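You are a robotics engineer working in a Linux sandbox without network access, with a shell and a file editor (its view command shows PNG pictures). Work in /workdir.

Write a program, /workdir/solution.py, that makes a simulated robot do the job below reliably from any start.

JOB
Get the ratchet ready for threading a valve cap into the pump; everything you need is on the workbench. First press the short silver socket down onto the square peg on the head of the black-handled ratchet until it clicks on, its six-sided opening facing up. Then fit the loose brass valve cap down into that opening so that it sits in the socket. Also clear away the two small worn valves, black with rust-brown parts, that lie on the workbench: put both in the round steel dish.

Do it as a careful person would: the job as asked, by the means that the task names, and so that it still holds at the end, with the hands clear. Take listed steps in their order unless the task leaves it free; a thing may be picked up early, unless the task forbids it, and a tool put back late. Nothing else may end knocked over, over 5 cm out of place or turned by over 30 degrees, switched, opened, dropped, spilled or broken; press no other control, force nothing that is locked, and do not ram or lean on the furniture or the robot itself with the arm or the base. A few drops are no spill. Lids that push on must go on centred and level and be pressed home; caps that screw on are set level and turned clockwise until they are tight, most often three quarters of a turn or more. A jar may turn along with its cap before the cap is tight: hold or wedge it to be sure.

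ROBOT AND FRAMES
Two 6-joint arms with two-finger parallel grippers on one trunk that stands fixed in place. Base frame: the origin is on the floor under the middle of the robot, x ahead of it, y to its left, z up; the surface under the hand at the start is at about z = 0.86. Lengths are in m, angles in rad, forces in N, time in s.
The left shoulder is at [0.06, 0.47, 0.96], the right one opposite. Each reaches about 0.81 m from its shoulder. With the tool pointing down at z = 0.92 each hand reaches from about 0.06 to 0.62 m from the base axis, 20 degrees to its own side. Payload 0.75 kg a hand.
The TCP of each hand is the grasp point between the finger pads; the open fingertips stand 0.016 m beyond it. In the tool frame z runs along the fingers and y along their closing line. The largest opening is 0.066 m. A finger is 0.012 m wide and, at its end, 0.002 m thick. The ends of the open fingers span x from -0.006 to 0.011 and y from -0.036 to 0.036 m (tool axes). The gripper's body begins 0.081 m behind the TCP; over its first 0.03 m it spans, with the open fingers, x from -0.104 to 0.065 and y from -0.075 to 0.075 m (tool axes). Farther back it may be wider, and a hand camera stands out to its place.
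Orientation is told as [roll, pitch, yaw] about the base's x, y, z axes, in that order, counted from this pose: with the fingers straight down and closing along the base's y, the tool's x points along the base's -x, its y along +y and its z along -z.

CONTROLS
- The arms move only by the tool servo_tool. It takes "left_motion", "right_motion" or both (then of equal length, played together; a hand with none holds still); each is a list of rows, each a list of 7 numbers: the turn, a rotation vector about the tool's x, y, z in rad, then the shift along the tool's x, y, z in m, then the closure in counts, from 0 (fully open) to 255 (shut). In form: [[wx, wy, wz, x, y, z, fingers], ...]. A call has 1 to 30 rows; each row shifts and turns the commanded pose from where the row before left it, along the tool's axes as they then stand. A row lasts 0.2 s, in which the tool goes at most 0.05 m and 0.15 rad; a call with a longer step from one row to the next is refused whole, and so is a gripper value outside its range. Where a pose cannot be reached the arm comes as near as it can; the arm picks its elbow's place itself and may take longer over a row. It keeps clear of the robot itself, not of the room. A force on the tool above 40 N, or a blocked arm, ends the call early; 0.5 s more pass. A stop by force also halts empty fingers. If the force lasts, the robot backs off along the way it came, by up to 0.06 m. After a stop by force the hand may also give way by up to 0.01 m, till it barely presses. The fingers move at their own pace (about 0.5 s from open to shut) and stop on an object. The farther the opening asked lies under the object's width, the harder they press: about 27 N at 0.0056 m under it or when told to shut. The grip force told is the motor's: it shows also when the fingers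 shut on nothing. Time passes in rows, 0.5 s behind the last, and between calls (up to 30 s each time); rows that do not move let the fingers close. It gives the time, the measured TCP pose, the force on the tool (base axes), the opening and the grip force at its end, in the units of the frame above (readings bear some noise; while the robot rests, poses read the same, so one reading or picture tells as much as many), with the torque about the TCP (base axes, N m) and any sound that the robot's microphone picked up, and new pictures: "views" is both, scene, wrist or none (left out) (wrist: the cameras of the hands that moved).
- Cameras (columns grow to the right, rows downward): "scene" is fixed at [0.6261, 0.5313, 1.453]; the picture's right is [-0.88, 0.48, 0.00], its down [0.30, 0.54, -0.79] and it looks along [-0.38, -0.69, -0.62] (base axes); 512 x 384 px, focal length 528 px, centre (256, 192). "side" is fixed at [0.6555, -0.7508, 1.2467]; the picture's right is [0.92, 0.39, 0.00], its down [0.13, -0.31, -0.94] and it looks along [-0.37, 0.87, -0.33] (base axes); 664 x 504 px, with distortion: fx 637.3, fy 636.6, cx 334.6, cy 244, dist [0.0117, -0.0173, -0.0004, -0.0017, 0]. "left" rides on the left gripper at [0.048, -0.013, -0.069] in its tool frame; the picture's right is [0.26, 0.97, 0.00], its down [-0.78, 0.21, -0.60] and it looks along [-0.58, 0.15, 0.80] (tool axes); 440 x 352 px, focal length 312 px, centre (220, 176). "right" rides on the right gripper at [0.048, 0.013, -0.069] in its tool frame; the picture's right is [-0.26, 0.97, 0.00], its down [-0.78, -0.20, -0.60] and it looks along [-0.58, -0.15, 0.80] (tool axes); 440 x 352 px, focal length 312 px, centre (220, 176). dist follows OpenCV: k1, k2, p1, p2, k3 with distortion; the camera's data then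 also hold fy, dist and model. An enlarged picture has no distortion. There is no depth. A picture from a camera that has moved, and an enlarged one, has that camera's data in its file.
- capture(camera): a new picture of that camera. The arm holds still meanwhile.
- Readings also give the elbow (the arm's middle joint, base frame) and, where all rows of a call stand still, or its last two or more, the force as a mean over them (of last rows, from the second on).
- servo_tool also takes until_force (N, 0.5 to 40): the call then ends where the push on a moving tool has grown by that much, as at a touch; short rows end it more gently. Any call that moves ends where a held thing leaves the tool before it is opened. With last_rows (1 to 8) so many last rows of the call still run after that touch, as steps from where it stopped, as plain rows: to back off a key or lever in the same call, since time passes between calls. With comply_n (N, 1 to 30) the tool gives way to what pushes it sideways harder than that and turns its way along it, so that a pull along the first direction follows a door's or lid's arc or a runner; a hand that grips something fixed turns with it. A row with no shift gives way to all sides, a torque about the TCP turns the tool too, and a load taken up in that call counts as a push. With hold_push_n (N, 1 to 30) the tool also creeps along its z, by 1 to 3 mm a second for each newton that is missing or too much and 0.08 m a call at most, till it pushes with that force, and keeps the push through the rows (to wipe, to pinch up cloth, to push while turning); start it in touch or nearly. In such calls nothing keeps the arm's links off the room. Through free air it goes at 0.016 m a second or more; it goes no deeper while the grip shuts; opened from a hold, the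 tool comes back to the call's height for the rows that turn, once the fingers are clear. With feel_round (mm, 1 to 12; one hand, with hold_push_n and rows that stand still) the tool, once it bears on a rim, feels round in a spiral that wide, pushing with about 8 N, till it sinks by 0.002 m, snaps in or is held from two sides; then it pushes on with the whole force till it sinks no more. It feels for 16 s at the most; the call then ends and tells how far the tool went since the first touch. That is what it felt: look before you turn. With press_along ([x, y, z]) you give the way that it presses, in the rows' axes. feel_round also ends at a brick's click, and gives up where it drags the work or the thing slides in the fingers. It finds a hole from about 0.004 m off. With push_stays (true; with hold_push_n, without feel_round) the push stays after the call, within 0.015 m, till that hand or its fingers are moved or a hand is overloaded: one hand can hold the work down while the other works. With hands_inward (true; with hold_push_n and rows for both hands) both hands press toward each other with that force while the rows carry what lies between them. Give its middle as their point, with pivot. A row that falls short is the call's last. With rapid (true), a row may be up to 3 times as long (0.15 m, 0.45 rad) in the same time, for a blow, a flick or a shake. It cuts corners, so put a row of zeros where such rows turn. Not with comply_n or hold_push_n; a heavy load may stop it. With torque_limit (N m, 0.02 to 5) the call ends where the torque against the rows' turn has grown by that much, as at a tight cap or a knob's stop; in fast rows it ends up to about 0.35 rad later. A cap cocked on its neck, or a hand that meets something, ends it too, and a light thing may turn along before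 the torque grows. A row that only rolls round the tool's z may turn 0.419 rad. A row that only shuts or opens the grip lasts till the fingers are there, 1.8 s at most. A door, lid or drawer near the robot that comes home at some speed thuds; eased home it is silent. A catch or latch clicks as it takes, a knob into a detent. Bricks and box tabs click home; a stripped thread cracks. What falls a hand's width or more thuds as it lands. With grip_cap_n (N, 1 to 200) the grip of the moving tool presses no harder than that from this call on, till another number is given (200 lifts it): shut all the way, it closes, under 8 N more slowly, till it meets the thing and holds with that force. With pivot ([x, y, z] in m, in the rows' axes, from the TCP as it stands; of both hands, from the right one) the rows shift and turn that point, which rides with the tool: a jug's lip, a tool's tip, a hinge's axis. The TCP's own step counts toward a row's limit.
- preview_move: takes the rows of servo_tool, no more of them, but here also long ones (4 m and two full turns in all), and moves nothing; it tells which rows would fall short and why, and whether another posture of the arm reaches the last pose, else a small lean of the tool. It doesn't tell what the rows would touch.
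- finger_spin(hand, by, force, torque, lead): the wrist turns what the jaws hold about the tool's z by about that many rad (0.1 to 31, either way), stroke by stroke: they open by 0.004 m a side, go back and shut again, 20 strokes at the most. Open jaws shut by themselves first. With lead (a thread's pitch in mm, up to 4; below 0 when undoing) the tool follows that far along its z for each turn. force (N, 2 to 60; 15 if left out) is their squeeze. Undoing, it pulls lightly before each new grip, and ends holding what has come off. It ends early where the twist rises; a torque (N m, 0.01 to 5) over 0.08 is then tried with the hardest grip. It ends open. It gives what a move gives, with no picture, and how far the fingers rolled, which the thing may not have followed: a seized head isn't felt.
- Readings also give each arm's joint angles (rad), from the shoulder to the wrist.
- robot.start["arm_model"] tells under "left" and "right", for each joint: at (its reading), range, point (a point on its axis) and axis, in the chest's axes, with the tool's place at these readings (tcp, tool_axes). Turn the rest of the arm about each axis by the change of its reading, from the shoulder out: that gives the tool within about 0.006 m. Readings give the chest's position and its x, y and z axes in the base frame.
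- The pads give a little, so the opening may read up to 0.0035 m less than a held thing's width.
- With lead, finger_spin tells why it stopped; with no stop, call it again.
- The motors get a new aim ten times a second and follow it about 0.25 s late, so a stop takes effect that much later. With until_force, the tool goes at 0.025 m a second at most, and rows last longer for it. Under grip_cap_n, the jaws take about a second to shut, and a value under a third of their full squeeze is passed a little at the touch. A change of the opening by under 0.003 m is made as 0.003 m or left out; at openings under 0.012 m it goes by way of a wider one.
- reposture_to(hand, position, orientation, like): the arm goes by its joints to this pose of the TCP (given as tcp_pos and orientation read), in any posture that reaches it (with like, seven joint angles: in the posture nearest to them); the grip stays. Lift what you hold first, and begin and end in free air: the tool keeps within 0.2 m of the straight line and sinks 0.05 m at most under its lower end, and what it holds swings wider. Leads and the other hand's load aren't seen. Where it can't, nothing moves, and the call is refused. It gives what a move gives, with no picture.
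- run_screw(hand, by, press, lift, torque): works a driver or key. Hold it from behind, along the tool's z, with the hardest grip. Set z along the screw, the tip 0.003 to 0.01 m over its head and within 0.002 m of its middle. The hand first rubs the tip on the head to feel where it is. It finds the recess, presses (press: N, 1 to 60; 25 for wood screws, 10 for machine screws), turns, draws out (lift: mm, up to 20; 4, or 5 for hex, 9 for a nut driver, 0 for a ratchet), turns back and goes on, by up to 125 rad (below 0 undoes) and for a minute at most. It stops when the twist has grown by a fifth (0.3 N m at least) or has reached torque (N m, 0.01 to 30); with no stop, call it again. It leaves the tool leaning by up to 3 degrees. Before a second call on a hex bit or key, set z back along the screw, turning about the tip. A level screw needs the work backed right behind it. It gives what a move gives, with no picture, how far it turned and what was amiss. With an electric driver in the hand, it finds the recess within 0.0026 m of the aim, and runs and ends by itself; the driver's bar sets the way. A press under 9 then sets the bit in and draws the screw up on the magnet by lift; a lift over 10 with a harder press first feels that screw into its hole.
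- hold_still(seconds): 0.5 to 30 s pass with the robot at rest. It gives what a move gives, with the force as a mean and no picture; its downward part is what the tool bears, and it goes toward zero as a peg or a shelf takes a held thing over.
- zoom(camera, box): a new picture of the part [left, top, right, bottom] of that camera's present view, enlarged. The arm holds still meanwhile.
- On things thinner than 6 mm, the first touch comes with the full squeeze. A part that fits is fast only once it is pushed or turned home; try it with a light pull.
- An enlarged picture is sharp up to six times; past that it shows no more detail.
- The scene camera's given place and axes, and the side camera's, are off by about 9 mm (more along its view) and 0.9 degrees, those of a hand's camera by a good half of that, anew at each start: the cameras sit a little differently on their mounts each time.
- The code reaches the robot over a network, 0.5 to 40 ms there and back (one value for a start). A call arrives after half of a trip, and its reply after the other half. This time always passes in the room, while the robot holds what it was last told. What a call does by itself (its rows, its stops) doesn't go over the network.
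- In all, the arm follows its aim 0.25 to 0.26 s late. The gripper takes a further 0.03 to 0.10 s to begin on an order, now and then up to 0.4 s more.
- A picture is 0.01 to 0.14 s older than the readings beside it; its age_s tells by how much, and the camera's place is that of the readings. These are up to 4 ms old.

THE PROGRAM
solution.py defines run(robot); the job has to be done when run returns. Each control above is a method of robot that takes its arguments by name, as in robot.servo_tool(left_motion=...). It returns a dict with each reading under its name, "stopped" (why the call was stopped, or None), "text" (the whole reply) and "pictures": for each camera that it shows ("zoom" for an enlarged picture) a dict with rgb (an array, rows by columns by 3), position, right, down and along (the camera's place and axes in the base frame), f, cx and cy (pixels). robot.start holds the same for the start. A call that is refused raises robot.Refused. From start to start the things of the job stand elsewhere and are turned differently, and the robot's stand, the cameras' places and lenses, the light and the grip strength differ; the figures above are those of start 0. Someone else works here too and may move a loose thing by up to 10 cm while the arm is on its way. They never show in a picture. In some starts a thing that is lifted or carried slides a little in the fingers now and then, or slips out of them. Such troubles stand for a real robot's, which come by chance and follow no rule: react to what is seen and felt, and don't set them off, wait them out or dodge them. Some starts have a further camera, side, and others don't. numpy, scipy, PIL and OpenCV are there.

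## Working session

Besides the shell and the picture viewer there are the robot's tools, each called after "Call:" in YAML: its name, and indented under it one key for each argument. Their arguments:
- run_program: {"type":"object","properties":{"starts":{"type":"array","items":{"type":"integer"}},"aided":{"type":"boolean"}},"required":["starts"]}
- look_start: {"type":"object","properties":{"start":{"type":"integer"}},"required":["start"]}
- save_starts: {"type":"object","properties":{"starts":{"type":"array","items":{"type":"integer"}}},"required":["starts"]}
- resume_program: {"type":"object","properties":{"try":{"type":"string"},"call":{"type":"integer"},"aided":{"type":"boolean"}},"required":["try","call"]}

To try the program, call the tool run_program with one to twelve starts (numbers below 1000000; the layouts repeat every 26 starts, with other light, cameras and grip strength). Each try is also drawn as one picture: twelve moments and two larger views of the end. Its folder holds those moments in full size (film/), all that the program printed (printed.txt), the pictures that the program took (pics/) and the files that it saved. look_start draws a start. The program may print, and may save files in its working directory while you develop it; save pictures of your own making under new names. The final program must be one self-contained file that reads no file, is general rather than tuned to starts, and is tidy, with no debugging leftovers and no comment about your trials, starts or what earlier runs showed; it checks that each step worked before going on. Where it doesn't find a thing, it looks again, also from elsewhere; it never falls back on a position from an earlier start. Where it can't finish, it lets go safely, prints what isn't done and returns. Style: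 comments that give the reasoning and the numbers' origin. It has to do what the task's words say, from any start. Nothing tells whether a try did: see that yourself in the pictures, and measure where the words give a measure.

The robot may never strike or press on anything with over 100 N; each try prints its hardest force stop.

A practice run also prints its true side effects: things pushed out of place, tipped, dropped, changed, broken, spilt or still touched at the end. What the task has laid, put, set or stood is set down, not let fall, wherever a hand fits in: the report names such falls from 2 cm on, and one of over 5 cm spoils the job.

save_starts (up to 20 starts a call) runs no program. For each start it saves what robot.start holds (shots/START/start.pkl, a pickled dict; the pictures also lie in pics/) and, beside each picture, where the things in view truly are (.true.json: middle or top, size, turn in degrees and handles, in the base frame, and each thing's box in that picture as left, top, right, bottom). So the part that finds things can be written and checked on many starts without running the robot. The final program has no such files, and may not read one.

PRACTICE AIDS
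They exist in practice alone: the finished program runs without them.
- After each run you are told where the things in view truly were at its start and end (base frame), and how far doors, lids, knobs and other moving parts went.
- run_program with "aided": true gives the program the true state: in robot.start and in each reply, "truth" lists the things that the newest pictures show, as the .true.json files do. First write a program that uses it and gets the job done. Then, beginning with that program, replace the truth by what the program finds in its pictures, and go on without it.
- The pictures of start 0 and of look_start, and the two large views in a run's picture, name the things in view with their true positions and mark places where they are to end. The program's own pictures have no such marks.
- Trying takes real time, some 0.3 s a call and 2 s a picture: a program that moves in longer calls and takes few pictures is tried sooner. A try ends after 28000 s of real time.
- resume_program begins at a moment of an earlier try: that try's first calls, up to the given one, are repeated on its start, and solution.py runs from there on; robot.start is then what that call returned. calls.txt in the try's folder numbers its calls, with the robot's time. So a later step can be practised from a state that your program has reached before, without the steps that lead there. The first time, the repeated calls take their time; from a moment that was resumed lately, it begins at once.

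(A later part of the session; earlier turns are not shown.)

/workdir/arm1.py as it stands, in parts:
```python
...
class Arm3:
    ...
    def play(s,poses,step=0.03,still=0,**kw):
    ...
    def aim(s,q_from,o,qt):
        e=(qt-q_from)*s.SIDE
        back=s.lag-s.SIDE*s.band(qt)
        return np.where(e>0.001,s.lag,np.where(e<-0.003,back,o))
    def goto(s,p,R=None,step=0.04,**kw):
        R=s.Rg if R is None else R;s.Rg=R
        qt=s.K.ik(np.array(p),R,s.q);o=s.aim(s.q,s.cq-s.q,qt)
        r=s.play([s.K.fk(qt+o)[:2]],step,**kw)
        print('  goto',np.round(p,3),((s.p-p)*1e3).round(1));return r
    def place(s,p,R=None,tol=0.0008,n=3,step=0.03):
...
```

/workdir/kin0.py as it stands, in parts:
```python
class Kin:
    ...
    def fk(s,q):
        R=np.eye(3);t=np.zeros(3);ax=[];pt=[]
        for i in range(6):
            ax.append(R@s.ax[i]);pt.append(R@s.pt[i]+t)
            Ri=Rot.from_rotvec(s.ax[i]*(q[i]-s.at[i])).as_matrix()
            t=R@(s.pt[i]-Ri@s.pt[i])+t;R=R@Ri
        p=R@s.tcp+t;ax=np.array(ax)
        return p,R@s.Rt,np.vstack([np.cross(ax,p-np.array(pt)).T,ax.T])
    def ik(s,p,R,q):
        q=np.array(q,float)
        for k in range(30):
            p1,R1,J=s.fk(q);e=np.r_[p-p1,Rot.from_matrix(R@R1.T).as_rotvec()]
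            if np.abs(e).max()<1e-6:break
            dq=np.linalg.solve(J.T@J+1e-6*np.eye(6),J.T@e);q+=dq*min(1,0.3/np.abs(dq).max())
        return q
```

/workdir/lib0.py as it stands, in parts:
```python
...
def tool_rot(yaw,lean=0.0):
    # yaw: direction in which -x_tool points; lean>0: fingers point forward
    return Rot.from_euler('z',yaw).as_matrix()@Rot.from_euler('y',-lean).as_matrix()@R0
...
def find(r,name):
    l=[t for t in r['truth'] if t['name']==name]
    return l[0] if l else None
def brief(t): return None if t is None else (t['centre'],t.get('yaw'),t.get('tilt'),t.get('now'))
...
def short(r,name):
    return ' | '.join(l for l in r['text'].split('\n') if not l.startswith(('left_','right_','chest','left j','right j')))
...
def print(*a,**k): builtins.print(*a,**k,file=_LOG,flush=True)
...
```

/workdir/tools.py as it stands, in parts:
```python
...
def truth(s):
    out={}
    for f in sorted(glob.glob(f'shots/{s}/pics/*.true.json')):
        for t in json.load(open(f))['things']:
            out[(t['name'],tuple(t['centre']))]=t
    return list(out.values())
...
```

```bash
cd /workdir && ls && cat lib0.py kin0.py arm1.py
```

```text
an1.py
an2.py
arm1.py
e1.py
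e2.py
e3.py
e4.py
e5.py
e6.py
kin0.py
lib0.py
m.png
m_hand0.png
m_scene0.png
m_scene1.png
mk.sh
pics
runs
shots
solution.py
start0
tools.py
import numpy as np, pickle
from scipy.spatial.transform import Rotation as Rot
R0=np.diag([-1.,1,-1])
def rot_of(rpy): return Rot.from_euler('xyz',rpy).as_matrix()@R0
def rpy_of(R): return Rot.from_matrix(R@R0).as_euler('xyz')
def proj(p,X):
    d=np.array(X)-p['position']
    z=d@p['along']
    return p['cx']+p['f']*(d@p['right'])/z, p['cy']+p['f']*(d@p['down'])/z
def tool_rot(yaw,lean=0.0):
    # yaw: direction in which -x_tool points; lean>0: fingers point forward
    return Rot.from_euler('z',yaw).as_matrix()@Rot.from_euler('y',-lean).as_matrix()@R0
SH={'left':np.array([0.06,0.47,0.96]),'right':np.array([0.06,-0.47,0.96])}
class Arm:
    def __init__(s,robot,name):
        s.robot=robot;s.name=name;s.grip=0;s.log=[]
        s.take(robot.start);s.cp=s.p.copy();s.cR=s.R.copy()
    def take(s,r):
        s.r=r
        s.p=np.array(r[s.name+'_tcp_pos']);s.R=rot_of(r[s.name+'_orientation'])
        s.F=np.array(r[s.name+'_contact_force']);s.open=r[s.name+'_opening']
    def rows(s,p,R,step=0.03,astep=0.12):
        rv=Rot.from_matrix(s.cR.T@R).as_rotvec()
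        n=int(max(1,np.ceil(np.linalg.norm(p-s.cp)/step),np.ceil(np.linalg.norm(rv)/astep)))
        rows=[];Rk=s.cR.copy()
        for k in range(n):
            rows.append([*map(float,rv/n),*map(float,Rk.T@(p-s.cp)/n),s.grip])
            Rk=Rk@Rot.from_rotvec(rv/n).as_matrix()
        return rows
    def move(s,p,R=None,step=0.03,still=0,**kw):
        p=np.array(p,float);R=s.cR if R is None else R
        rows=s.rows(p,R,step)+[[0,0,0,0,0,0,s.grip]]*still
        r=s.robot.servo_tool(**{s.name+'_motion':rows},**kw)
        s.cp=p;s.cR=R;s.take(r)
        print(s.name,'t',r['clock'],'cmd',p.round(4),'err mm',((s.p-p)*1e3).round(1),'deg',np.degrees(Rot.from_matrix(s.R@R.T).as_rotvec()).round(1),'F',s.F,'open',s.open,r['stopped'])
        return r
    def settle(s,p,R=None,tol=0.0005,n=6,step=0.03):
        p=np.array(p,float);R=s.cR if R is None else R
        off=getattr(s,'off',np.zeros(3))
        s.move(p+off,R,step=step,still=1)
        for k in range(n):
            e=p-s.p
            if np.linalg.norm(e)<tol:break
            s.move(s.cp+0.8*e,R,still=1)
        s.off=s.cp-p
        print('  settled',k,((s.p-p)*1e3).round(1))
    def fingers(s,w,**kw):
        s.grip=float(np.clip(255*(1-w/0.066),0,255))
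        r=s.robot.servo_tool(**{s.name+'_motion':[[0,0,0,0,0,0,s.grip]]},**kw);s.take(r)
        print('  fingers',w,s.open,r[s.name+'_grip_force'],r['stopped']);return r
def find(r,name):
    l=[t for t in r['truth'] if t['name']==name]
    return l[0] if l else None
def brief(t): return None if t is None else (t['centre'],t.get('yaw'),t.get('tilt'),t.get('now'))
def zoom_at(robot,cam,pic,X,half):
    u,v=proj(pic,X);H,W=pic['rgb'].shape[:2];hv=half*H/W
    b=np.array([u-half,v-hv,u+half,v+hv]); b[::2]+=max(0,-b[0])-max(0,b[2]-W); b[1::2]+=max(0,-b[1])-max(0,b[3]-H)
    return robot.zoom(camera=cam,box=[int(x) for x in b])
def short(r,name):
    return ' | '.join(l for l in r['text'].split('\n') if not l.startswith(('left_','right_','chest','left j','right j')))
import builtins
_LOG=open('log.txt','w')
def print(*a,**k): builtins.print(*a,**k,file=_LOG,flush=True)
np.set_printoptions(legacy='1.25',suppress=True,linewidth=200)
class Kin:
    def __init__(s,start,name):
        m=start['arm_model'][name];use=[0,1,3,4,5,6]
        c=np.array(start['chest position']);A=np.array(start['chest axes']).T
        s.at=np.array(m['at'])[use];s.pt=np.array(m['point'])[use]@A.T+c
        s.ax=np.array(m['axis'])[use]@A.T;s.ax/=np.linalg.norm(s.ax,axis=1)[:,None]
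        s.rng=np.array(m['range'])[use]
        s.tcp=A@m['tcp']+c;s.Rt=Rot.from_matrix(A@np.array(m['tool_axes']).T).as_matrix()
    def fk(s,q):
        R=np.eye(3);t=np.zeros(3);ax=[];pt=[]
        for i in range(6):
            ax.append(R@s.ax[i]);pt.append(R@s.pt[i]+t)
            Ri=Rot.from_rotvec(s.ax[i]*(q[i]-s.at[i])).as_matrix()
            t=R@(s.pt[i]-Ri@s.pt[i])+t;R=R@Ri
        p=R@s.tcp+t;ax=np.array(ax)
        return p,R@s.Rt,np.vstack([np.cross(ax,p-np.array(pt)).T,ax.T])
    def ik(s,p,R,q):
        q=np.array(q,float)
        for k in range(30):
            p1,R1,J=s.fk(q);e=np.r_[p-p1,Rot.from_matrix(R@R1.T).as_rotvec()]
            if np.abs(e).max()<1e-6:break
            dq=np.linalg.solve(J.T@J+1e-6*np.eye(6),J.T@e);q+=dq*min(1,0.3/np.abs(dq).max())
        return q
class Slip(Exception): pass
class Arm3:
    SIDE=np.array([1,1,1,1,-1,1.])
    RUNUP=np.array([5,10,12,8,22,8])*1e-3
    def __init__(s,robot,name):
        s.robot=robot;s.name=name;s.grip=0;s.K=Kin(robot.start,name)
        s.take(robot.start);s.cq=s.q.copy();s.cp,s.cR=s.p.copy(),s.R.copy();s.Rg=s.R
        s.lag=np.array([3,7,11,3,-8,3])*1e-3
    def take(s,r):
        s.r=r;n=s.name
        s.p=np.array(r[n+'_tcp_pos']);s.R=rot_of(r[n+'_orientation'])
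        s.F=np.array(r[n+'_contact_force']);s.open=r[n+'_opening']
        s.qr=np.array(r[n+'_joint angles'])[[0,1,3,4,5,6]]
        s.q=s.K.ik(s.p,s.R,s.qr)
    def band(s,q):
        p,R,J=s.K.fk(q);r=np.linalg.norm((p-0.2*R[:,2]-SH[s.name])[:2])
        return np.array([7,8+70*r,15,7,14,7])*1e-3
    def play(s,poses,step=0.03,still=0,**kw):
        rows=[];cp,cR=s.cp,s.cR;line=[]
        for p,R in poses:
            rv=Rot.from_matrix(cR.T@R).as_rotvec();d=p-cp
            n=int(max(1,np.ceil(np.linalg.norm(d)/step),np.ceil(np.linalg.norm(rv)/0.13)))
            for k in range(n):
                rows.append([*map(float,rv/n),*map(float,cR.T@d/n),s.grip]);line.append((cp,cR,d/n))
                cR=cR@Rot.from_rotvec(rv/n).as_matrix();cp=cp+d/n
        rows+=[[0,0,0,0,0,0,s.grip]]*still
        r=s.robot.servo_tool(**{s.name+'_motion':rows},**kw);s.take(r)
        st=r['stopped']
        if st:
            print('   stop:',st[:90])
            if 'measured one' in st: cp,cR=s.p,s.R
            else:
                k=int(st.split('row ')[1].split()[0])-1;c0,cR,d=line[min(k,len(line)-1)];u=d/max(np.linalg.norm(d),1e-9)
                cp=c0+u*((s.p-c0)@u)
        s.cp,s.cR=cp,cR;s.cq=s.K.ik(cp,cR,s.q)
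        if st and 'left the tool' in st: raise Slip()
        return r
    def aim(s,q_from,o,qt):
        e=(qt-q_from)*s.SIDE
        back=s.lag-s.SIDE*s.band(qt)
        return np.where(e>0.001,s.lag,np.where(e<-0.003,back,o))
    def goto(s,p,R=None,step=0.04,**kw):
        R=s.Rg if R is None else R;s.Rg=R
        qt=s.K.ik(np.array(p),R,s.q);o=s.aim(s.q,s.cq-s.q,qt)
        r=s.play([s.K.fk(qt+o)[:2]],step,**kw)
        print('  goto',np.round(p,3),((s.p-p)*1e3).round(1));return r
    def place(s,p,R=None,tol=0.0008,n=3,step=0.03):
        p=np.array(p,float);R=s.Rg if R is None else R;s.Rg=R;es=[]
        for k in range(n):
            qt=s.K.ik(p,R,s.q);pre=qt-s.SIDE*s.RUNUP
            o=s.aim(s.q,s.cq-s.q,pre)
            r=s.play([s.K.fk(pre+o)[:2]]*2+[s.K.fk(qt+s.lag-s.SIDE*s.RUNUP/2)[:2],s.K.fk(qt+s.lag)[:2]],step)
            e=s.p-p;es.append((e*1e3).round(1).tolist())
            if r['stopped']:break
            s.lag+=0.7*(s.cq-s.q-s.lag)
            if np.linalg.norm(e*[1,1,0.4])<tol:break
        print('  place',p.round(3),es,(s.lag*1e3).round(0))
        return r
    def fingers(s,w,**kw):
        s.grip=float(np.clip(255*(1-w/0.066),0,255))
        r=s.robot.servo_tool(**{s.name+'_motion':[[0,0,0,0,0,0,s.grip]]},**kw);s.take(r)
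        print('  fingers',w,s.open,r[s.name+'_grip_force'],r['stopped']);return r
```

```bash
cd /workdir && cat e2.py e6.py tools.py mk.sh; ls runs
```

```text
def near(a,ref,per): return ref+(a-ref+per/2)%per-per/2
def run(robot):
    try: go(robot)
    except Slip: print('slipped')
def go(robot):
    L=Arm3(robot,'left');Rr=Arm3(robot,'right')
    side=robot.start['pictures']['side']
    def see(name,X=None):
        r=robot.capture(camera='left') if X is None else zoom_at(robot,'side',side,X,55)
        t=find(r,name)
        if t is None: t=find(robot.capture(camera='left'),name)
        d=find(r,'ratchet wrench drive')
        print(name[-6:],brief(t)[:3],'tcp',L.p,'drive',d and (d['centre'],d['now']));return t
    def pick(name,lean,dz):
        t=find(robot.start,name)
        for k in range(3):
            s=np.array(t['centre']);rad=np.arctan2(*(s-SH['left'])[1::-1])
            yaw=near(np.radians(t['yaw']),rad,np.pi/3);R=tool_rot(yaw,lean)
            L.goto(s+[0,0,0.065],R)
            L.place(s+[0,0,dz]-0.016*R[:,2],n=2)
            t=see(name)
            if np.linalg.norm(s-t['centre'])<0.003:break
            L.goto(L.p+[0,0,0.06])
        L.fingers(0);L.goto(L.p+[0,0,0.05 if dz<0 else 0.08]);return yaw,see(name)
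    Rr.goto([0.2,-0.42,1.09],step=0.05)
    s=find(robot.start,'wrench socket')['centre']
    dy,off={0.417:(0,0),0.493:(6,0),0.45:(0,2.0)}[s[0]]
    yaw,t=pick('wrench socket',0.1,-0.002)
    peg=np.array(find(robot.start,'ratchet wrench drive')['centre'])
    rad=np.arctan2(*(peg-SH['left'])[1::-1])
    y2=near(yaw-np.radians(t['yaw']),rad,np.pi/2)
    print('TRY',dy,off,'yaw',np.degrees([rad,y2]))
    L.place(peg+[0,0,0.005+0.016+0.02+0.014],tool_rot(y2+np.radians(dy),0.1),n=1)
    t=see('wrench socket')
    for k in range(2):
        L.place(L.p+peg+[off*1e-3,0,0.005+0.016+0.004]-t['centre'])
        t=see('wrench socket',peg+[0,0,.015])
        if np.abs(peg[:2]+[off*1e-3,0]-t['centre'][:2]).max()<0.0005:break
    L.goto(L.p-[0,0,0.004],step=0.002)
    # press with shoulder and elbow only
    for k in range(8):
        J=L.K.fk(L.q)[2];dq=J[:3].T@[0,0,-1.]*np.array([1,1,1,1,1,1])*0.02
        r=L.play([L.K.fk(L.cq+dq)[:2]]);print('   o',((L.cq-L.q)*1e3).round(0),L.F,short(r,'left')[:150])
        t=see('wrench socket',peg+[0,0,.015])
        if t['tilt']>12 or r['stopped'] or 'click' in r['text']:break
    if t['centre'][2]>0.902:return
    L.fingers(0.05);L.goto(L.p+[0,0,0.06]);ts=see('wrench socket',peg+[0,0,.015])
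    yaw,t=pick('brass valve cap',0.3,0.005)
    y2=near(yaw-np.radians(t['yaw'])+np.radians(ts['yaw']),rad,np.pi/3)
    goal=np.array(ts['centre'])+[0,0,0.016+0.0125]
    L.place(goal+[0,0,0.02]+L.p-t['centre'],tool_rot(y2,0.3),n=1);t=see('brass valve cap')
    L.place(L.p+goal+[0,0,0.003]-t['centre']);t=see('brass valve cap',goal)
    r=L.goto(L.p+[0,0,-0.03],step=0.002,until_force=6);t=see('brass valve cap',goal)
    L.fingers(0.05);L.goto(L.p+[0,0,0.06]);t=see('brass valve cap',goal);see('wrench socket')
def run(robot):
    L=Arm3(robot,'left');L.grip=255
    def see():
        r=robot.capture(camera='left');t=find(r,'wrench socket');d=find(r,'ratchet wrench drive');print(brief(t),brief(d),L.p);return t,d
    R=tool_rot(np.radians(-89),0.1)
    for fr,push in ((4,12),(3,10),(5,10)):
        r=robot.servo_tool(left_motion=[[0,0,0,0,0,0,255]]*5,hold_push_n=push,feel_round=fr);L.take(r);print(short(r,'left'),r['left_tcp_pos'],r['left_contact_force'])
        t,d=see()
        if t['tilt']>8 or t['centre'][2]<0.903:break
        L.cp,L.cR,_=L.K.fk(L.q+L.lag);L.cq=L.q+L.lag
        R=Rot.from_euler('z',np.radians((d['now']-t['yaw']+45)%90-45)).as_matrix()@L.R
        L.place(L.p+np.array(d['centre'])+[0,0,0.025]-t['centre'],R);see()
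import json,glob,pickle,numpy as np
def truth(s):
    out={}
    for f in sorted(glob.glob(f'shots/{s}/pics/*.true.json')):
        for t in json.load(open(f))['things']:
            out[(t['name'],tuple(t['centre']))]=t
    return list(out.values())
def start(s): return pickle.load(open(f'shots/{s}/start.pkl','rb'))
from PIL import Image, ImageDraw
def montage(files,out,cols=4,size=(440,352),labels=None):
    rows=(len(files)+cols-1)//cols
    W=Image.new('RGB',(size[0]*cols,size[1]*rows))
    for i,f in enumerate(files):
        im=(Image.open(f) if isinstance(f,str) else Image.fromarray(f)).convert('RGB').resize(size,Image.LANCZOS)
        ImageDraw.Draw(im).text((3,3),labels[i] if labels else (f.split('/')[-1] if isinstance(f,str) else str(i)),fill=(255,255,0))
        W.paste(im,(size[0]*(i%cols),size[1]*(i//cols)))
    W.save(out)
#!/bin/bash
cat "$@" > solution.py
003_start0
004_start0
005_start0
006_start18
007_start18
008_start18
009_start18
010_start21
010_start23
010_start26
011_start21
011_start23
011_start26
012_start26
013_start26
```

```bash
cd /workdir && python3 -c "
import json
d=json.load(open('shots/0/pics/000_left.true.json'))
print(d.keys())
for k in d:
    if k!='things': print(k,d[k])
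from tools import *
for t in truth(0): print(t)
"; ls start0 start0/pics runs/013_start26 runs/013_start26/*/ | head -80
```

```text
dict_keys(['time_s', 'things'])
time_s 0.0
{'name': 'ratchet wrench drive', 'centre': [0.36, 0.042, 0.887], 'moves': 'turns', 'axis': [0.0, 0.0, 1.0], 'pivot': [0.36, 0.042, 0.882], 'now': -0.0, 'shut_open': [0.0, 360.0], 'box': [357, 280, 374, 291]}
{'name': 'brass valve cap', 'centre': [0.516, 0.066, 0.873], 'size': [0.025, 0.022, 0.025], 'yaw': -172.0, 'tilt': 0, 'foot_top_z': [0.86, 0.885], 'box': [467, 295, 486, 316]}
{'name': 'wrench socket', 'centre': [0.417, 0.13, 0.876], 'size': [0.032, 0.029, 0.032], 'yaw': -42.0, 'tilt': 0, 'foot_top_z': [0.86, 0.892], 'box': [410, 263, 431, 289]}
{'name': 'worn valve', 'centre': [0.41, -0.048, 0.869], 'size': [0.016, 0.016, 0.018], 'yaw': 50.0, 'tilt': 0, 'foot_top_z': [0.86, 0.878], 'box': [370, 320, 383, 337]}
{'name': 'steel parts dish', 'centre': [0.414, -0.218, 0.881], 'size': [0.15, 0.146, 0.042], 'yaw': -31.0, 'tilt': 0, 'foot_top_z': [0.86, 0.902], 'box': [254, 335, 398, 429]}
{'name': 'worn valve', 'centre': [0.412, 0.04, 0.869], 'size': [0.016, 0.016, 0.018], 'yaw': -33.0, 'tilt': 0, 'foot_top_z': [0.86, 0.878], 'box': [393, 295, 404, 310]}
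{'name': 'ratchet wrench', 'centre': [0.36, 0.153, 0.874], 'size': [0.254, 0.032, 0.027], 'yaw': -90.0, 'tilt': 0, 'foot_top_z': [0.86, 0.887], 'box': [355, 237, 419, 301]}
{'name': 'ratchet wrench reversing dial', 'centre': [0.36, 0.042, 0.863], 'handles': [[0.36, 0.042, 0.863]], 'moves': 'turns', 'axis': [0.0, 0.0, 1.0], 'pivot': [0.36, 0.042, 0.86], 'now': -0.0, 'shut_open': [0.0, 40.0], 'box': [356, 300, 375, 305]}
{'name': 'coupler sleeve', 'centre': [0.618, 0.218, 1.209], 'handles': [[0.618, 0.218, 1.209]], 'moves': 'slides', 'axis': [1.0, 0.0, 0.0], 'now': -0.0, 'shut_open': [0.0, 0.005]}
{'name': 'wheel', 'centre': [0.593, -0.084, 0.962], 'moves': 'turns', 'axis': [1.0, 0.0, 0.0], 'pivot': [0.593, -0.084, 0.962], 'now': -0.0, 'shut_open': [0.0, 360.0], 'box': [488, 203, 559, 391]}
{'name': 'off button', 'centre': [0.616, -0.112, 1.194], 'moves': 'slides', 'axis': [1.0, 0.0, 0.0], 'now': -0.0, 'shut_open': [0.0, 0.004], 'box': [568, 73, 577, 92]}
{'name': 'on button', 'centre': [0.616, -0.112, 1.214], 'moves': 'slides', 'axis': [1.0, 0.0, 0.0], 'now': -0.0, 'shut_open': [0.0, 0.004], 'box': [572, 50, 580, 69]}
{'name': 'flat screwdriver', 'centre': [0.552, 0.467, 0.87], 'size': [0.215, 0.02, 0.023], 'yaw': 1.0, 'tilt': 30, 'foot_top_z': [0.855, 0.884], 'box': [481, 218, 560, 234]}
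{'name': 'pressure knob', 'centre': [0.689, 0.218, 1.279], 'handles': [[0.689, 0.218, 1.281]], 'moves': 'turns', 'axis': [0.0, 0.0, -1.0], 'pivot': [0.689, 0.218, 1.259], 'now': 0.0, 'shut_open': [0.0, 330.0], 'box': [641, -19, 679, 13]}
{'name': 'warning tag', 'centre': [0.689, -0.256, 1.099], 'moves': 'turns', 'axis': [0.24, -0.97, 0.0], 'pivot': [0.688, -0.252, 1.155], 'now': -0.0, 'shut_open': [0.0, 80.0], 'box': [624, 147, 675, 311]}
runs/013_start26:
calls.txt
film
film.png
log.txt
pics
printed.txt
solution.py

runs/013_start26/film/:
00_20s.png
01_32s.png
02_32s.png
03_37s.png
04_54s.png
05_54s.png
06_60s.png
07_60s.png
08_76s.png
09_81s.png
10_81s.png
11_81s.png

runs/013_start26/pics/:
026_left.json
026_left.png
031_left.json
031_left.png
034_left.json
034_left.png
039_left.json
039_left.png
042_left.json
042_left.png
047_left.json
047_left.png

start0:
pics

start0/pics:
000_left.json
000_left.png
000_right.json
000_right.png
000_scene.json
000_scene.png
000_side.json
000_side.png
```

```bash
cd /workdir && cat runs/013_start26/log.txt | cut -c1-700; cat runs/013_start26/calls.txt | cut -c1-200 | tail -30; cat runs/011_start26/log.txt | cut -c1-300
```

```text
clock: 31.6 | the left tool went since the first touch: [-0.0099, -0.0009, 0.0033] [0.3486, 0.0415, 0.9267] [10.3, -18.9, 14.3]
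([0.35, 0.041, 0.912], -90.0, 0, None) ([0.351, 0.041, 0.89], None, None, 5.0) [0.3486 0.0415 0.9267]
  place [0.35  0.042 0.93 ] [[2.7, 9.7, -6.7], [-0.1, 2.5, -4.1], [-0.1, 0.8, -0.4]] [ 13.   3.  -7.  12. -16.   9.]
([0.351, 0.042, 0.915], -85.0, 2, None) ([0.357, 0.047, 0.887], None, None, 5.9) [0.3495 0.0423 0.9293]
clock: 54.4 | the left tool went since the first touch: [0.0003, 0.0, -0.0004] [0.3502, 0.0405, 0.9231] [8.4, -9.1, 12.6]
([0.352, 0.04, 0.908], -84.0, 1, None) ([0.357, 0.047, 0.887], None, None, 45.3) [0.3502 0.0405 0.9231]
  place [0.355 0.047 0.927] [[-2.6, 2.3, -3.5], [-2.1, 0.4, -3.4], [-0.6, -0.6, -3.7]] [  9.  -6. -15.  10. -20.  23.]
([0.359, 0.048, 0.909], -44.0, 2, None) ([0.357, 0.047, 0.887], None, None, 45.3) [0.3546 0.0469 0.9234]
clock: 76.1 | the left tool went since the first touch: [-0.0108, -0.0029, -0.0004] [0.3441, 0.0434, 0.923] [10.2, -18.8, 12.7]
([0.349, 0.044, 0.909], -44.0, 1, None) ([0.355, 0.05, 0.887], None, None, 44.9) [0.3441 0.0434 0.923 ]
  place [0.35  0.049 0.926] [[1.0, 7.4, -2.4], [-1.6, 2.9, -2.8], [-1.8, -0.8, -2.6]] [ 12. -10. -24.  13. -39.  22.]
([0.353, 0.049, 0.909], -45.0, 1, None) ([0.355, 0.05, 0.887], None, None, 46.9) [0.3483 0.0486 0.9234]
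7 8.9 s servo_tool
8 8.9 s capture
9 11.5 s servo_tool
10 11.5 s capture
11 12.8 s servo_tool
12 14.5 s servo_tool
13 16.2 s servo_tool
14 16.2 s zoom
15 18.0 s servo_tool
16 19.7 s servo_tool
17 19.7 s zoom
18 20.9 s servo_tool
19 31.6 s servo_tool
20 31.6 s capture
21 33.3 s servo_tool
22 35.1 s servo_tool
23 36.9 s servo_tool
24 36.9 s capture
25 54.4 s servo_tool
26 54.4 s capture
27 56.7 s servo_tool
28 58.4 s servo_tool
29 60.2 s servo_tool
30 60.2 s capture
31 76.1 s servo_tool
32 76.1 s capture
33 77.8 s servo_tool
34 79.7 s servo_tool
35 81.4 s servo_tool
36 81.5 s capture
  goto [ 0.2  -0.42  1.09] [ 1.6 -0.2 -0.4]
  goto [0.417 0.13  0.941] [-2.1  4.9 -3.5]
  place [0.416 0.131 0.89 ] [[-1.1, -0.2, 0.5], [-0.1, 0.3, 0.8]] [ 3. 11.  7.  1. -7.  5.]
socket ([0.417, 0.13, 0.876], -42.0, 0) tcp [0.4157 0.1314 0.8907] drive ([0.36, 0.042, 0.887], -0.0)
  fingers 0 0.0273 33.1 None
  goto [0.415 0.13  0.94 ] [ 0.3  0.5 -1.1]
socket ([0.418, 0.131, 0.925], -43.0, 1) tcp [0.4154 0.1309 0.9394] drive ([0.36, 0.042, 0.887], -0.0)
TRY 0 0 yaw [-54.97205769 -89.        ]
  place [0.36  0.042 0.942] [[0.6, 0.1, -2.2]] [ 2.  8.  8.  5. -7.  1.]
socket ([0.362, 0.042, 0.925], -90.0, 1) tcp [0.3606 0.0421 0.9398] drive ([0.36, 0.042, 0.887], -0.0)
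  place [0.359 0.042 0.927] [[0.8, 0.3, -0.8], [-0.7, 0.4, 0.6], [-0.4, -0.0, 0.9]] [  2.   8.   9.   6. -11.   0.]
socket ([0.359, 0.042, 0.913], -90.0, 1) tcp [0.3582 0.0421 0.9277] drive ([0.36, 0.042, 0.887], -0.0)
  place [0.359 0.042 0.927] [[0.8, -0.4, 0.1], [0.2, 0.7, -0.1]] [ 3. 10.  7.  7. -6.  0.]
socket ([0.36, 0.042, 0.912], -90.0, 1) tcp [0.3594 0.0428 0.9266] drive ([0.36, 0.042, 0.887], -0.0)
  goto [0.359 0.043 0.923] [-0.8 -0.6  0.4]
   o [ 2. 23.  9.  5. -3. -0.] [-5.2  8.4  6.7] clock: 21.6
socket ([0.36, 0.042, 0.909], -90.0, 1) tcp [0.3585 0.0423 0.923 ] drive ([0.36, 0.042, 0.887], -0.0)
   o [ 2. 32. 16.  5. -3. -0.] [  9.6 -10.9  21.4] clock: 22.3
socket ([0.36, 0.042, 0.909], -90.0, 1) tcp [0.3586 0.0422 0.9229] drive ([0.36, 0.042, 0.887], -0.0)
   o [ 2. 43. 22.  5. -2. -0.] [ 4.9 -5.8 22.5] clock: 23.1
socket ([0.36, 0.042, 0.909], -90.0, 1) tcp [0.3586 0.0422 0.9228] drive ([0.36, 0.042, 0.887], -0.0)
   o [ 2. 54. 26.  3.  1.  1.] [  9.5 -10.9  29.6] clock: 23.8
socket ([0.359, 0.042, 0.909], -90.0, 1) tcp [0.3586 0.0422 0.9227] drive ([0.36, 0.042, 0.887], 0.0)
   stop: stopped in row 1 (left hand): the force on the tool passed its limit at 40 N (the readings
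   o [0. 0. 0. 0. 0. 0.] [-1.   2.4 -0.1] clock: 24.9 | stops so far: 1, the hardest at 40 N | stopped in row 1 (left hand): the force on the tool passed its limit at 40 N (the readings are fr
socket ([0.359, 0.042, 0.909], -90.0, 1) tcp [0.3584 0.0423 0.9229] drive ([0.36, 0.042, 0.887], 0.0)
```

```bash
cd /workdir && cat > e7.py <<'EOF'
def run(robot):
    L=Arm3(robot,'left');L.grip=255
    L.lag=np.array([3,10,7,7,-6,0])*1e-3
    L.cq=L.q+np.array([2,13,3,5,-3,0])*1e-3;L.cp,L.cR,_=L.K.fk(L.cq)
    def see():
        r=robot.capture(camera='left');t=find(r,'wrench socket');d=find(r,'ratchet wrench drive');print('   see',brief(t),brief(d),L.p);return t,d
    import builtins
    pl=globals()['print']
    rng=np.random.default_rng(0)
    P=np.array([0.3590,0.0423,0.9229])
    for dy in (0,45,15,30):
        R=tool_rot(np.radians(-89+dy),0.1)
        L.goto(L.p+[0,0,0.012]);L.place(P+[0,0,0.004],R)
        for k in range(2):
            t,d=see()
            e=np.array(d['centre'])[:2]-t['centre'][:2]
            if np.abs(e).max()<0.0005:break
            P[:2]=L.p[:2]+e;L.place(P+[0,0,0.004],R)
        P[:2]=L.p[:2]
        for j in range(7 if dy in (0,45) else 2):
            off=np.r_[rng.uniform(-1,1,2)*0.0007,0]*(j>0)
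            if j: L.goto(L.p+[0,0,0.008]);L.place(P+off+[0,0,0.003],R,n=2,tol=0.0005)
            r=L.goto(np.r_[L.p[:2],P[2]],step=0.002)
            zs=[L.p.copy()]
            for k in range(2):
                J=L.K.fk(L.q)[2];dq=J[:3].T@[0,0,-1.]*0.015
                r=L.play([L.K.fk(L.cq+dq)[:2]]);zs.append(L.p.copy())
            print('PROBE',dy,((np.array(zs)-P)*1e3).round(1).tolist(),((L.cq-L.q)*1e3).round(0),'truth' in r and brief(find(r,'wrench socket')),short(r,'left')[:100])
            if j==0 or L.p[2]<P[2]-0.001:
                t,d=see()
                if t['tilt']>6:return
                if t['centre'][2]<0.905:
                    for k in range(4):
                        J=L.K.fk(L.q)[2];dq=J[:3].T@[0,0,-1.]*0.015
                        r=L.play([L.K.fk(L.cq+dq)[:2]]);print(short(r,'left'));see()
                    return
EOF
./mk.sh lib0.py kin0.py arm1.py e7.py
```

```text
(no output)
```

Call:
resume_program:
  try: "runs/011_start26"
  call: 18
  aided: true

```text
start 26: the program ran to its end; ended at 141 s after 121 calls; force stops 0; side effects: socket is still touched; picture: runs/014_start26/film.png
truly, at the start (base frame, m): ratchet wrench drive middle [0.36, 0.042, 0.887], turned to -0.0 degrees (shut 0.0, open 360.0); brass valve cap middle [0.516, 0.066, 0.873], turned -172.0 degrees; wrench socket middle [0.417, 0.13, 0.876], turned -42.0 degrees; worn valve middle [0.41, -0.048, 0.869], turned 50.0 degrees; steel parts dish middle [0.414, -0.218, 0.881], turned -31.0 degrees; worn valve middle [0.412, 0.04, 0.869], turned -33.0 degrees; ratchet wrench middle [0.36, 0.153, 0.874], turned -90.0 degrees; coupler sleeve middle [0.618, 0.218, 1.209], slid to -0.0 (shut 0.0, open 0.005); wheel middle [0.593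, -0.084, 0.962], turned to -0.0 degrees (shut 0.0, open 360.0); off button middle [0.616, -0.112, 1.194], slid to -0.0 (shut 0.0, open 0.004); on button middle [0.616, -0.112, 1.214], slid to -0.0 (shut 0.0, open 0.004); brass blanking plug middle [0.685, 0.083, 1.208], turned 0.0 degrees; flat screwdriver middle [0.552, 0.467, 0.87], turned 1.0 degrees; pressure knob middle [0.689, 0.218, 1.279], turned to 0.0 degrees (shut 0.0, open 330.0); warning tag middle [0.689, -0.256, 1.099], turned to -0.0 degrees (shut 0.0, open 80.0)
truly, at the end (base frame, m): ratchet wrench drive middle [0.36, 0.042, 0.887], turned to -0.1 degrees (shut 0.0, open 360.0); brass valve cap middle [0.516, 0.066, 0.873], turned -172.0 degrees; wrench socket middle [0.359, 0.042, 0.909], turned -60.0 degrees; worn valve middle [0.41, -0.048, 0.869], turned 50.0 degrees; steel parts dish middle [0.414, -0.218, 0.881], turned -31.0 degrees; worn valve middle [0.412, 0.04, 0.869], turned -33.0 degrees; ratchet wrench middle [0.36, 0.153, 0.874], turned -90.0 degrees; wheel middle [0.593, -0.084, 0.962], turned to -0.0 degrees (shut 0.0, open 360.0); off button middle [0.616, -0.112, 1.194], slid to -0.0 (shut 0.0, open 0.004); on button middle [0.616, -0.112, 1.214], slid to -0.0 (shut 0.0, open 0.004); coupler sleeve middle [0.618, 0.218, 1.209], slid to -0.0 (shut 0.0, open 0.005); brass blanking plug middle [0.685, 0.083, 1.208], turned 0.0 degrees; flat screwdriver middle [0.552, 0.467, 0.87], turned 1.0 degrees
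truly, parts that move: ratchet wrench drive turns from 0 (shut) to 360 (open) degrees: -0 at the start, -0.1 to -0 on the way, -0.1 at the end; coupler sleeve slides from 0 (shut) to 5 (open) mm: -0 at the start, -0 to -0 on the way, -0 at the end; wheel turns from 0 (shut) to 360 (open) degrees: -0 at the start, -0 to -0 on the way, -0 at the end; off button slides from 0 (shut) to 4 (open) mm: -0 at the start, -0 to -0 on the way, -0 at the end; on button slides from 0 (shut) to 4 (open) mm: -0 at the start, -0 to -0 on the way, -0 at the end; pressure knob turns from 0 (shut) to 330 (open) degrees: 0 at the start, 0 to 0 on the way, 0 at the end; warning tag turns from 0 (shut) to 80 (open) degrees: -0 at the start, -0 to -0 on the way, -0 at the end
```

```bash
cd /workdir && grep -v "goto\|place" runs/014_start26/log.txt | cut -c1-260
```

```text
   see ([0.359, 0.042, 0.912], -90.0, 1, None) ([0.36, 0.042, 0.887], None, None, -0.0) [0.3584 0.0427 0.9269]
   see ([0.36, 0.043, 0.912], -90.0, 1, None) ([0.36, 0.042, 0.887], None, None, -0.0) [0.3594 0.0429 0.9263]
PROBE 0 [[-1.1, -1.0, 0.3], [-1.0, -1.0, 0.1], [-1.0, -1.0, 0.1]] [ 1. 27. 11.  4. -3. -4.] ([0.359, 0.041, 0.909], -90.0, 1, None) clock: 28.9
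   see ([0.359, 0.041, 0.909], -90.0, 1, None) ([0.36, 0.042, 0.887], None, None, -0.0) [0.3584 0.0414 0.923 ]
PROBE 0 [[-1.4, -0.2, 0.8], [-1.4, -0.2, 0.3], [-1.1, -0.2, 0.0]] [ 3. 27.  5.  3.  3. -2.] ([0.359, 0.042, 0.909], -90.0, 1, None) clock: 35.6
PROBE 0 [[0.8, -0.7, 1.3], [0.6, -0.6, 0.2], [0.6, -0.7, 0.1]] [ 3. 27.  7.  4.  1.  2.] ([0.361, 0.041, 0.909], -90.0, 1, None) clock: 42.1
PROBE 0 [[0.1, -0.6, 0.2], [0.0, -0.6, 0.1], [0.0, -0.5, 0.1]] [ 3. 27.  7.  4.  1. -2.] ([0.36, 0.041, 0.909], -90.0, 1, None) clock: 46.8
PROBE 0 [[-1.3, 0.2, 0.3], [-1.2, 0.1, 0.2], [-1.2, 0.1, 0.1]] [ 3. 28.  7. -1. -1. -2.] ([0.359, 0.042, 0.909], -90.0, 1, None) clock: 53.1
PROBE 0 [[-0.1, -0.6, 0.3], [-0.1, -0.5, 0.3], [0.1, -0.6, 0.2]] [ 3. 29.  8.  3. -0. -3.] ([0.36, 0.041, 0.909], -90.0, 1, None) clock: 59.7
PROBE 0 [[0.0, -1.5, 0.1], [0.2, -1.6, 0.0], [0.2, -1.6, 0.0]] [ 0. 27.  9.  6. -3. -4.] ([0.36, 0.041, 0.909], -90.0, 1, None) clock: 66.2
   see ([0.363, 0.043, 0.912], -45.0, 0, None) ([0.36, 0.042, 0.887], None, None, -0.1) [0.3594 0.0423 0.9271]
   see ([0.361, 0.043, 0.913], -45.0, 0, None) ([0.36, 0.042, 0.887], None, None, -0.1) [0.3568 0.0416 0.9277]
PROBE 45 [[-1.6, -1.3, 0.5], [-1.5, -1.2, 0.5], [-1.5, -1.2, 0.4]] [ 0. 30.  8.  3. -1. -1.] ([0.358, 0.041, 0.909], -45.0, 0, None) clock: 75.5
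   see ([0.358, 0.041, 0.909], -45.0, 0, None) ([0.36, 0.042, 0.887], None, None, -0.1) [0.3545 0.0398 0.9233]
PROBE 45 [[0.1, -0.4, 0.2], [0.2, -0.5, 0.1], [0.2, -0.5, 0.0]] [ 3. 31.  3.  6.  4. -4.] ([0.36, 0.042, 0.909], -45.0, 0, None) clock: 81.8
PROBE 45 [[-1.2, -0.9, 0.4], [-1.3, -0.8, 0.4], [-1.4, -0.8, 0.3]] [ 1. 27.  7.  5. -1. -3.] ([0.358, 0.041, 0.909], -45.0, 0, None) clock: 88.1
PROBE 45 [[-1.4, -0.5, 0.5], [-1.2, -0.5, 0.4], [-1.2, -0.5, 0.4]] [ 2. 29.  6.  7. -1. -1.] ([0.359, 0.042, 0.909], -45.0, 0, None) clock: 92.9
PROBE 45 [[-0.3, -1.0, 0.5], [-0.3, -0.9, 0.4], [-0.4, -0.9, 0.4]] [ 2. 31.  4.  5.  4.  3.] ([0.359, 0.041, 0.909], -45.0, 0, None) clock: 99.4
PROBE 45 [[-0.7, 0.1, 0.6], [-0.6, 0.1, 0.4], [-0.6, 0.1, 0.4]] [ 3. 28.  7.  7. -2. -1.] ([0.359, 0.042, 0.909], -45.0, 0, None) clock: 105.8
PROBE 45 [[0.1, 0.9, 0.4], [-0.1, 0.8, 0.3], [-0.2, 0.9, 0.3]] [ 1. 31.  2.  3.  3. -2.] ([0.36, 0.043, 0.909], -45.0, 0, None) clock: 110.8
   see ([0.358, 0.041, 0.913], -75.0, 1, None) ([0.36, 0.042, 0.887], None, None, -0.1) [0.3563 0.0415 0.9275]
   see ([0.361, 0.042, 0.914], -75.0, 1, None) ([0.36, 0.042, 0.887], None, None, -0.1) [0.3586 0.0423 0.9284]
PROBE 15 [[-1.2, -1.2, 0.5], [-1.0, -1.2, 0.4], [-1.1, -1.1, 0.3]] [ 0. 30.  3.  3.  4. -1.] ([0.359, 0.041, 0.909], -75.0, 1, None) clock: 123.3
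   see ([0.359, 0.041, 0.909], -75.0, 1, None) ([0.36, 0.042, 0.887], None, None, -0.1) [0.3569 0.0415 0.9232]
PROBE 15 [[0.4, 0.2, 0.3], [0.5, 0.1, 0.2], [0.5, 0.2, 0.2]] [ 3. 30.  5.  7. -0. -3.] ([0.36, 0.043, 0.909], -75.0, 1, None) clock: 127.9
   see ([0.36, 0.043, 0.912], -60.0, 0, None) ([0.36, 0.042, 0.887], None, None, -0.1) [0.3575 0.0421 0.9263]
   see ([0.36, 0.041, 0.913], -60.0, 1, None) ([0.36, 0.042, 0.887], None, None, -0.1) [0.3572 0.0411 0.9274]
PROBE 30 [[-0.8, -0.3, 0.5], [-0.7, -0.3, 0.4], [-0.8, -0.3, 0.4]] [ 1. 31.  3.  2.  2. -5.] ([0.359, 0.042, 0.909], -60.0, 1, None) clock: 136.4
   see ([0.359, 0.042, 0.909], -60.0, 1, None) ([0.36, 0.042, 0.887], None, None, -0.1) [0.3563 0.0416 0.9233]
PROBE 30 [[-0.7, -0.2, 0.4], [-0.6, -0.2, 0.4], [-0.4, -0.2, 0.3]] [ 1. 30.  5.  6. -0. -3.] ([0.359, 0.042, 0.909], -60.0, 1, None) clock: 141.2
```

```bash
cd /workdir && cat > arm2.py <<'EOF'
from scipy.optimize import nnls
class Arm4(Arm3):
    def joints(s,qs,**kw):
        return s.play([s.K.fk(q)[:2] for q in qs],**kw)
    def step_for(s,p,R,tip=0.0,w=0.02):
        # one-sided joint step that brings the point `tip` beyond the TCP nearest to its goal
        p0,R0_,J=s.K.fk(s.q);a=R0_[:,2]*tip
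        Jp=J[:3]+np.cross(J[3:].T,a).T
        e=np.r_[p+R[:,2]*tip-p0-a,w*Rot.from_matrix(R@R0_.T).as_rotvec()]
        A=np.vstack([Jp,w*J[3:]])*s.SIDE
        x,_=nnls(np.vstack([A,0.003*np.eye(6)]),np.r_[e,np.zeros(6)])
        return x*s.SIDE,e[:3]
    def fine(s,p,R=None,tip=0.0,tol=0.00015,n=5,runup=True):
        p=np.array(p,float);R=s.Rg if R is None else R;s.Rg=R;es=[]
        if runup:
            qt=s.K.ik(p,R,s.q)-s.SIDE*np.array([2,2.5,3,2,5,2])*1e-3;pre=qt-s.SIDE*s.RUNUP
            o=s.aim(s.q,s.cq-s.q,pre)
            s.joints([pre+o]*2+[qt+s.lag-s.SIDE*s.RUNUP/2,qt+s.lag])
            s.lag+=0.5*(s.cq-s.q-s.lag)
        for k in range(n):
            dq,e=s.step_for(p,R,tip);es.append((-e*1e3).round(1).tolist())
            if np.linalg.norm(e*[1,1,0.4])<tol:break
            s.joints([s.cq+dq])
        print('  fine',es,((s.cq-s.q)*1e3).round(1),np.degrees(Rot.from_matrix(s.R@R.T).as_rotvec()).round(1))
EOF
cat > e7.py <<'EOF'
def run(robot):
    L=Arm4(robot,'left');L.grip=255
    L.lag=np.array([3,10,7,5,-6,0])*1e-3
    L.cq=L.q+np.array([2,13,3,5,-3,0])*1e-3;L.cp,L.cR,_=L.K.fk(L.cq)
    robot.capture(camera='left')
    def tr():
        t=find(L.r,'wrench socket');d=find(L.r,'ratchet wrench drive');return brief(t)[:3],d['centre'],d['now']
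    R1=tool_rot(np.radians(-89),0.1)
    P=np.array([0.3590,0.0423,0.9229]);top=np.array([0.36,0.042,0.893])
    u=np.array([1,-1,0])/2**.5
    T=Rot.from_rotvec(np.cross([0,0,-1],u)*np.radians(15)).as_matrix()
    R=T@R1;P2=top+T@(P-top)
    L.goto(L.p+[0,0,0.012])
    for d in (-4,-2,0,1,2,3,4,6,8):
        g=P2-u*d*1e-3
        z0=d*np.tan(np.radians(15))*-1e-3+0.0018
        L.fine(g+[0,0,z0+0.002],R,tip=0.03)
        t0=tr();zs=[]
        for k in range(5):
            dq,e=L.step_for(np.r_[g[:2],L.p[2]-0.0015],R,0.03)
            z=L.p[2];L.joints([L.cq+dq]);zs.append(((L.p-g)*1e3).round(1).tolist())
            if k and z-L.p[2]<0.0003:break
        print('PROBE',d,'flat',round(z0*1e3,1),zs,((L.cq-L.q)*1e3).round(0),tr())
        L.goto(L.p+[0,0,0.008])
EOF
./mk.sh lib0.py kin0.py arm1.py arm2.py e7.py
```

```text
(no output)
```

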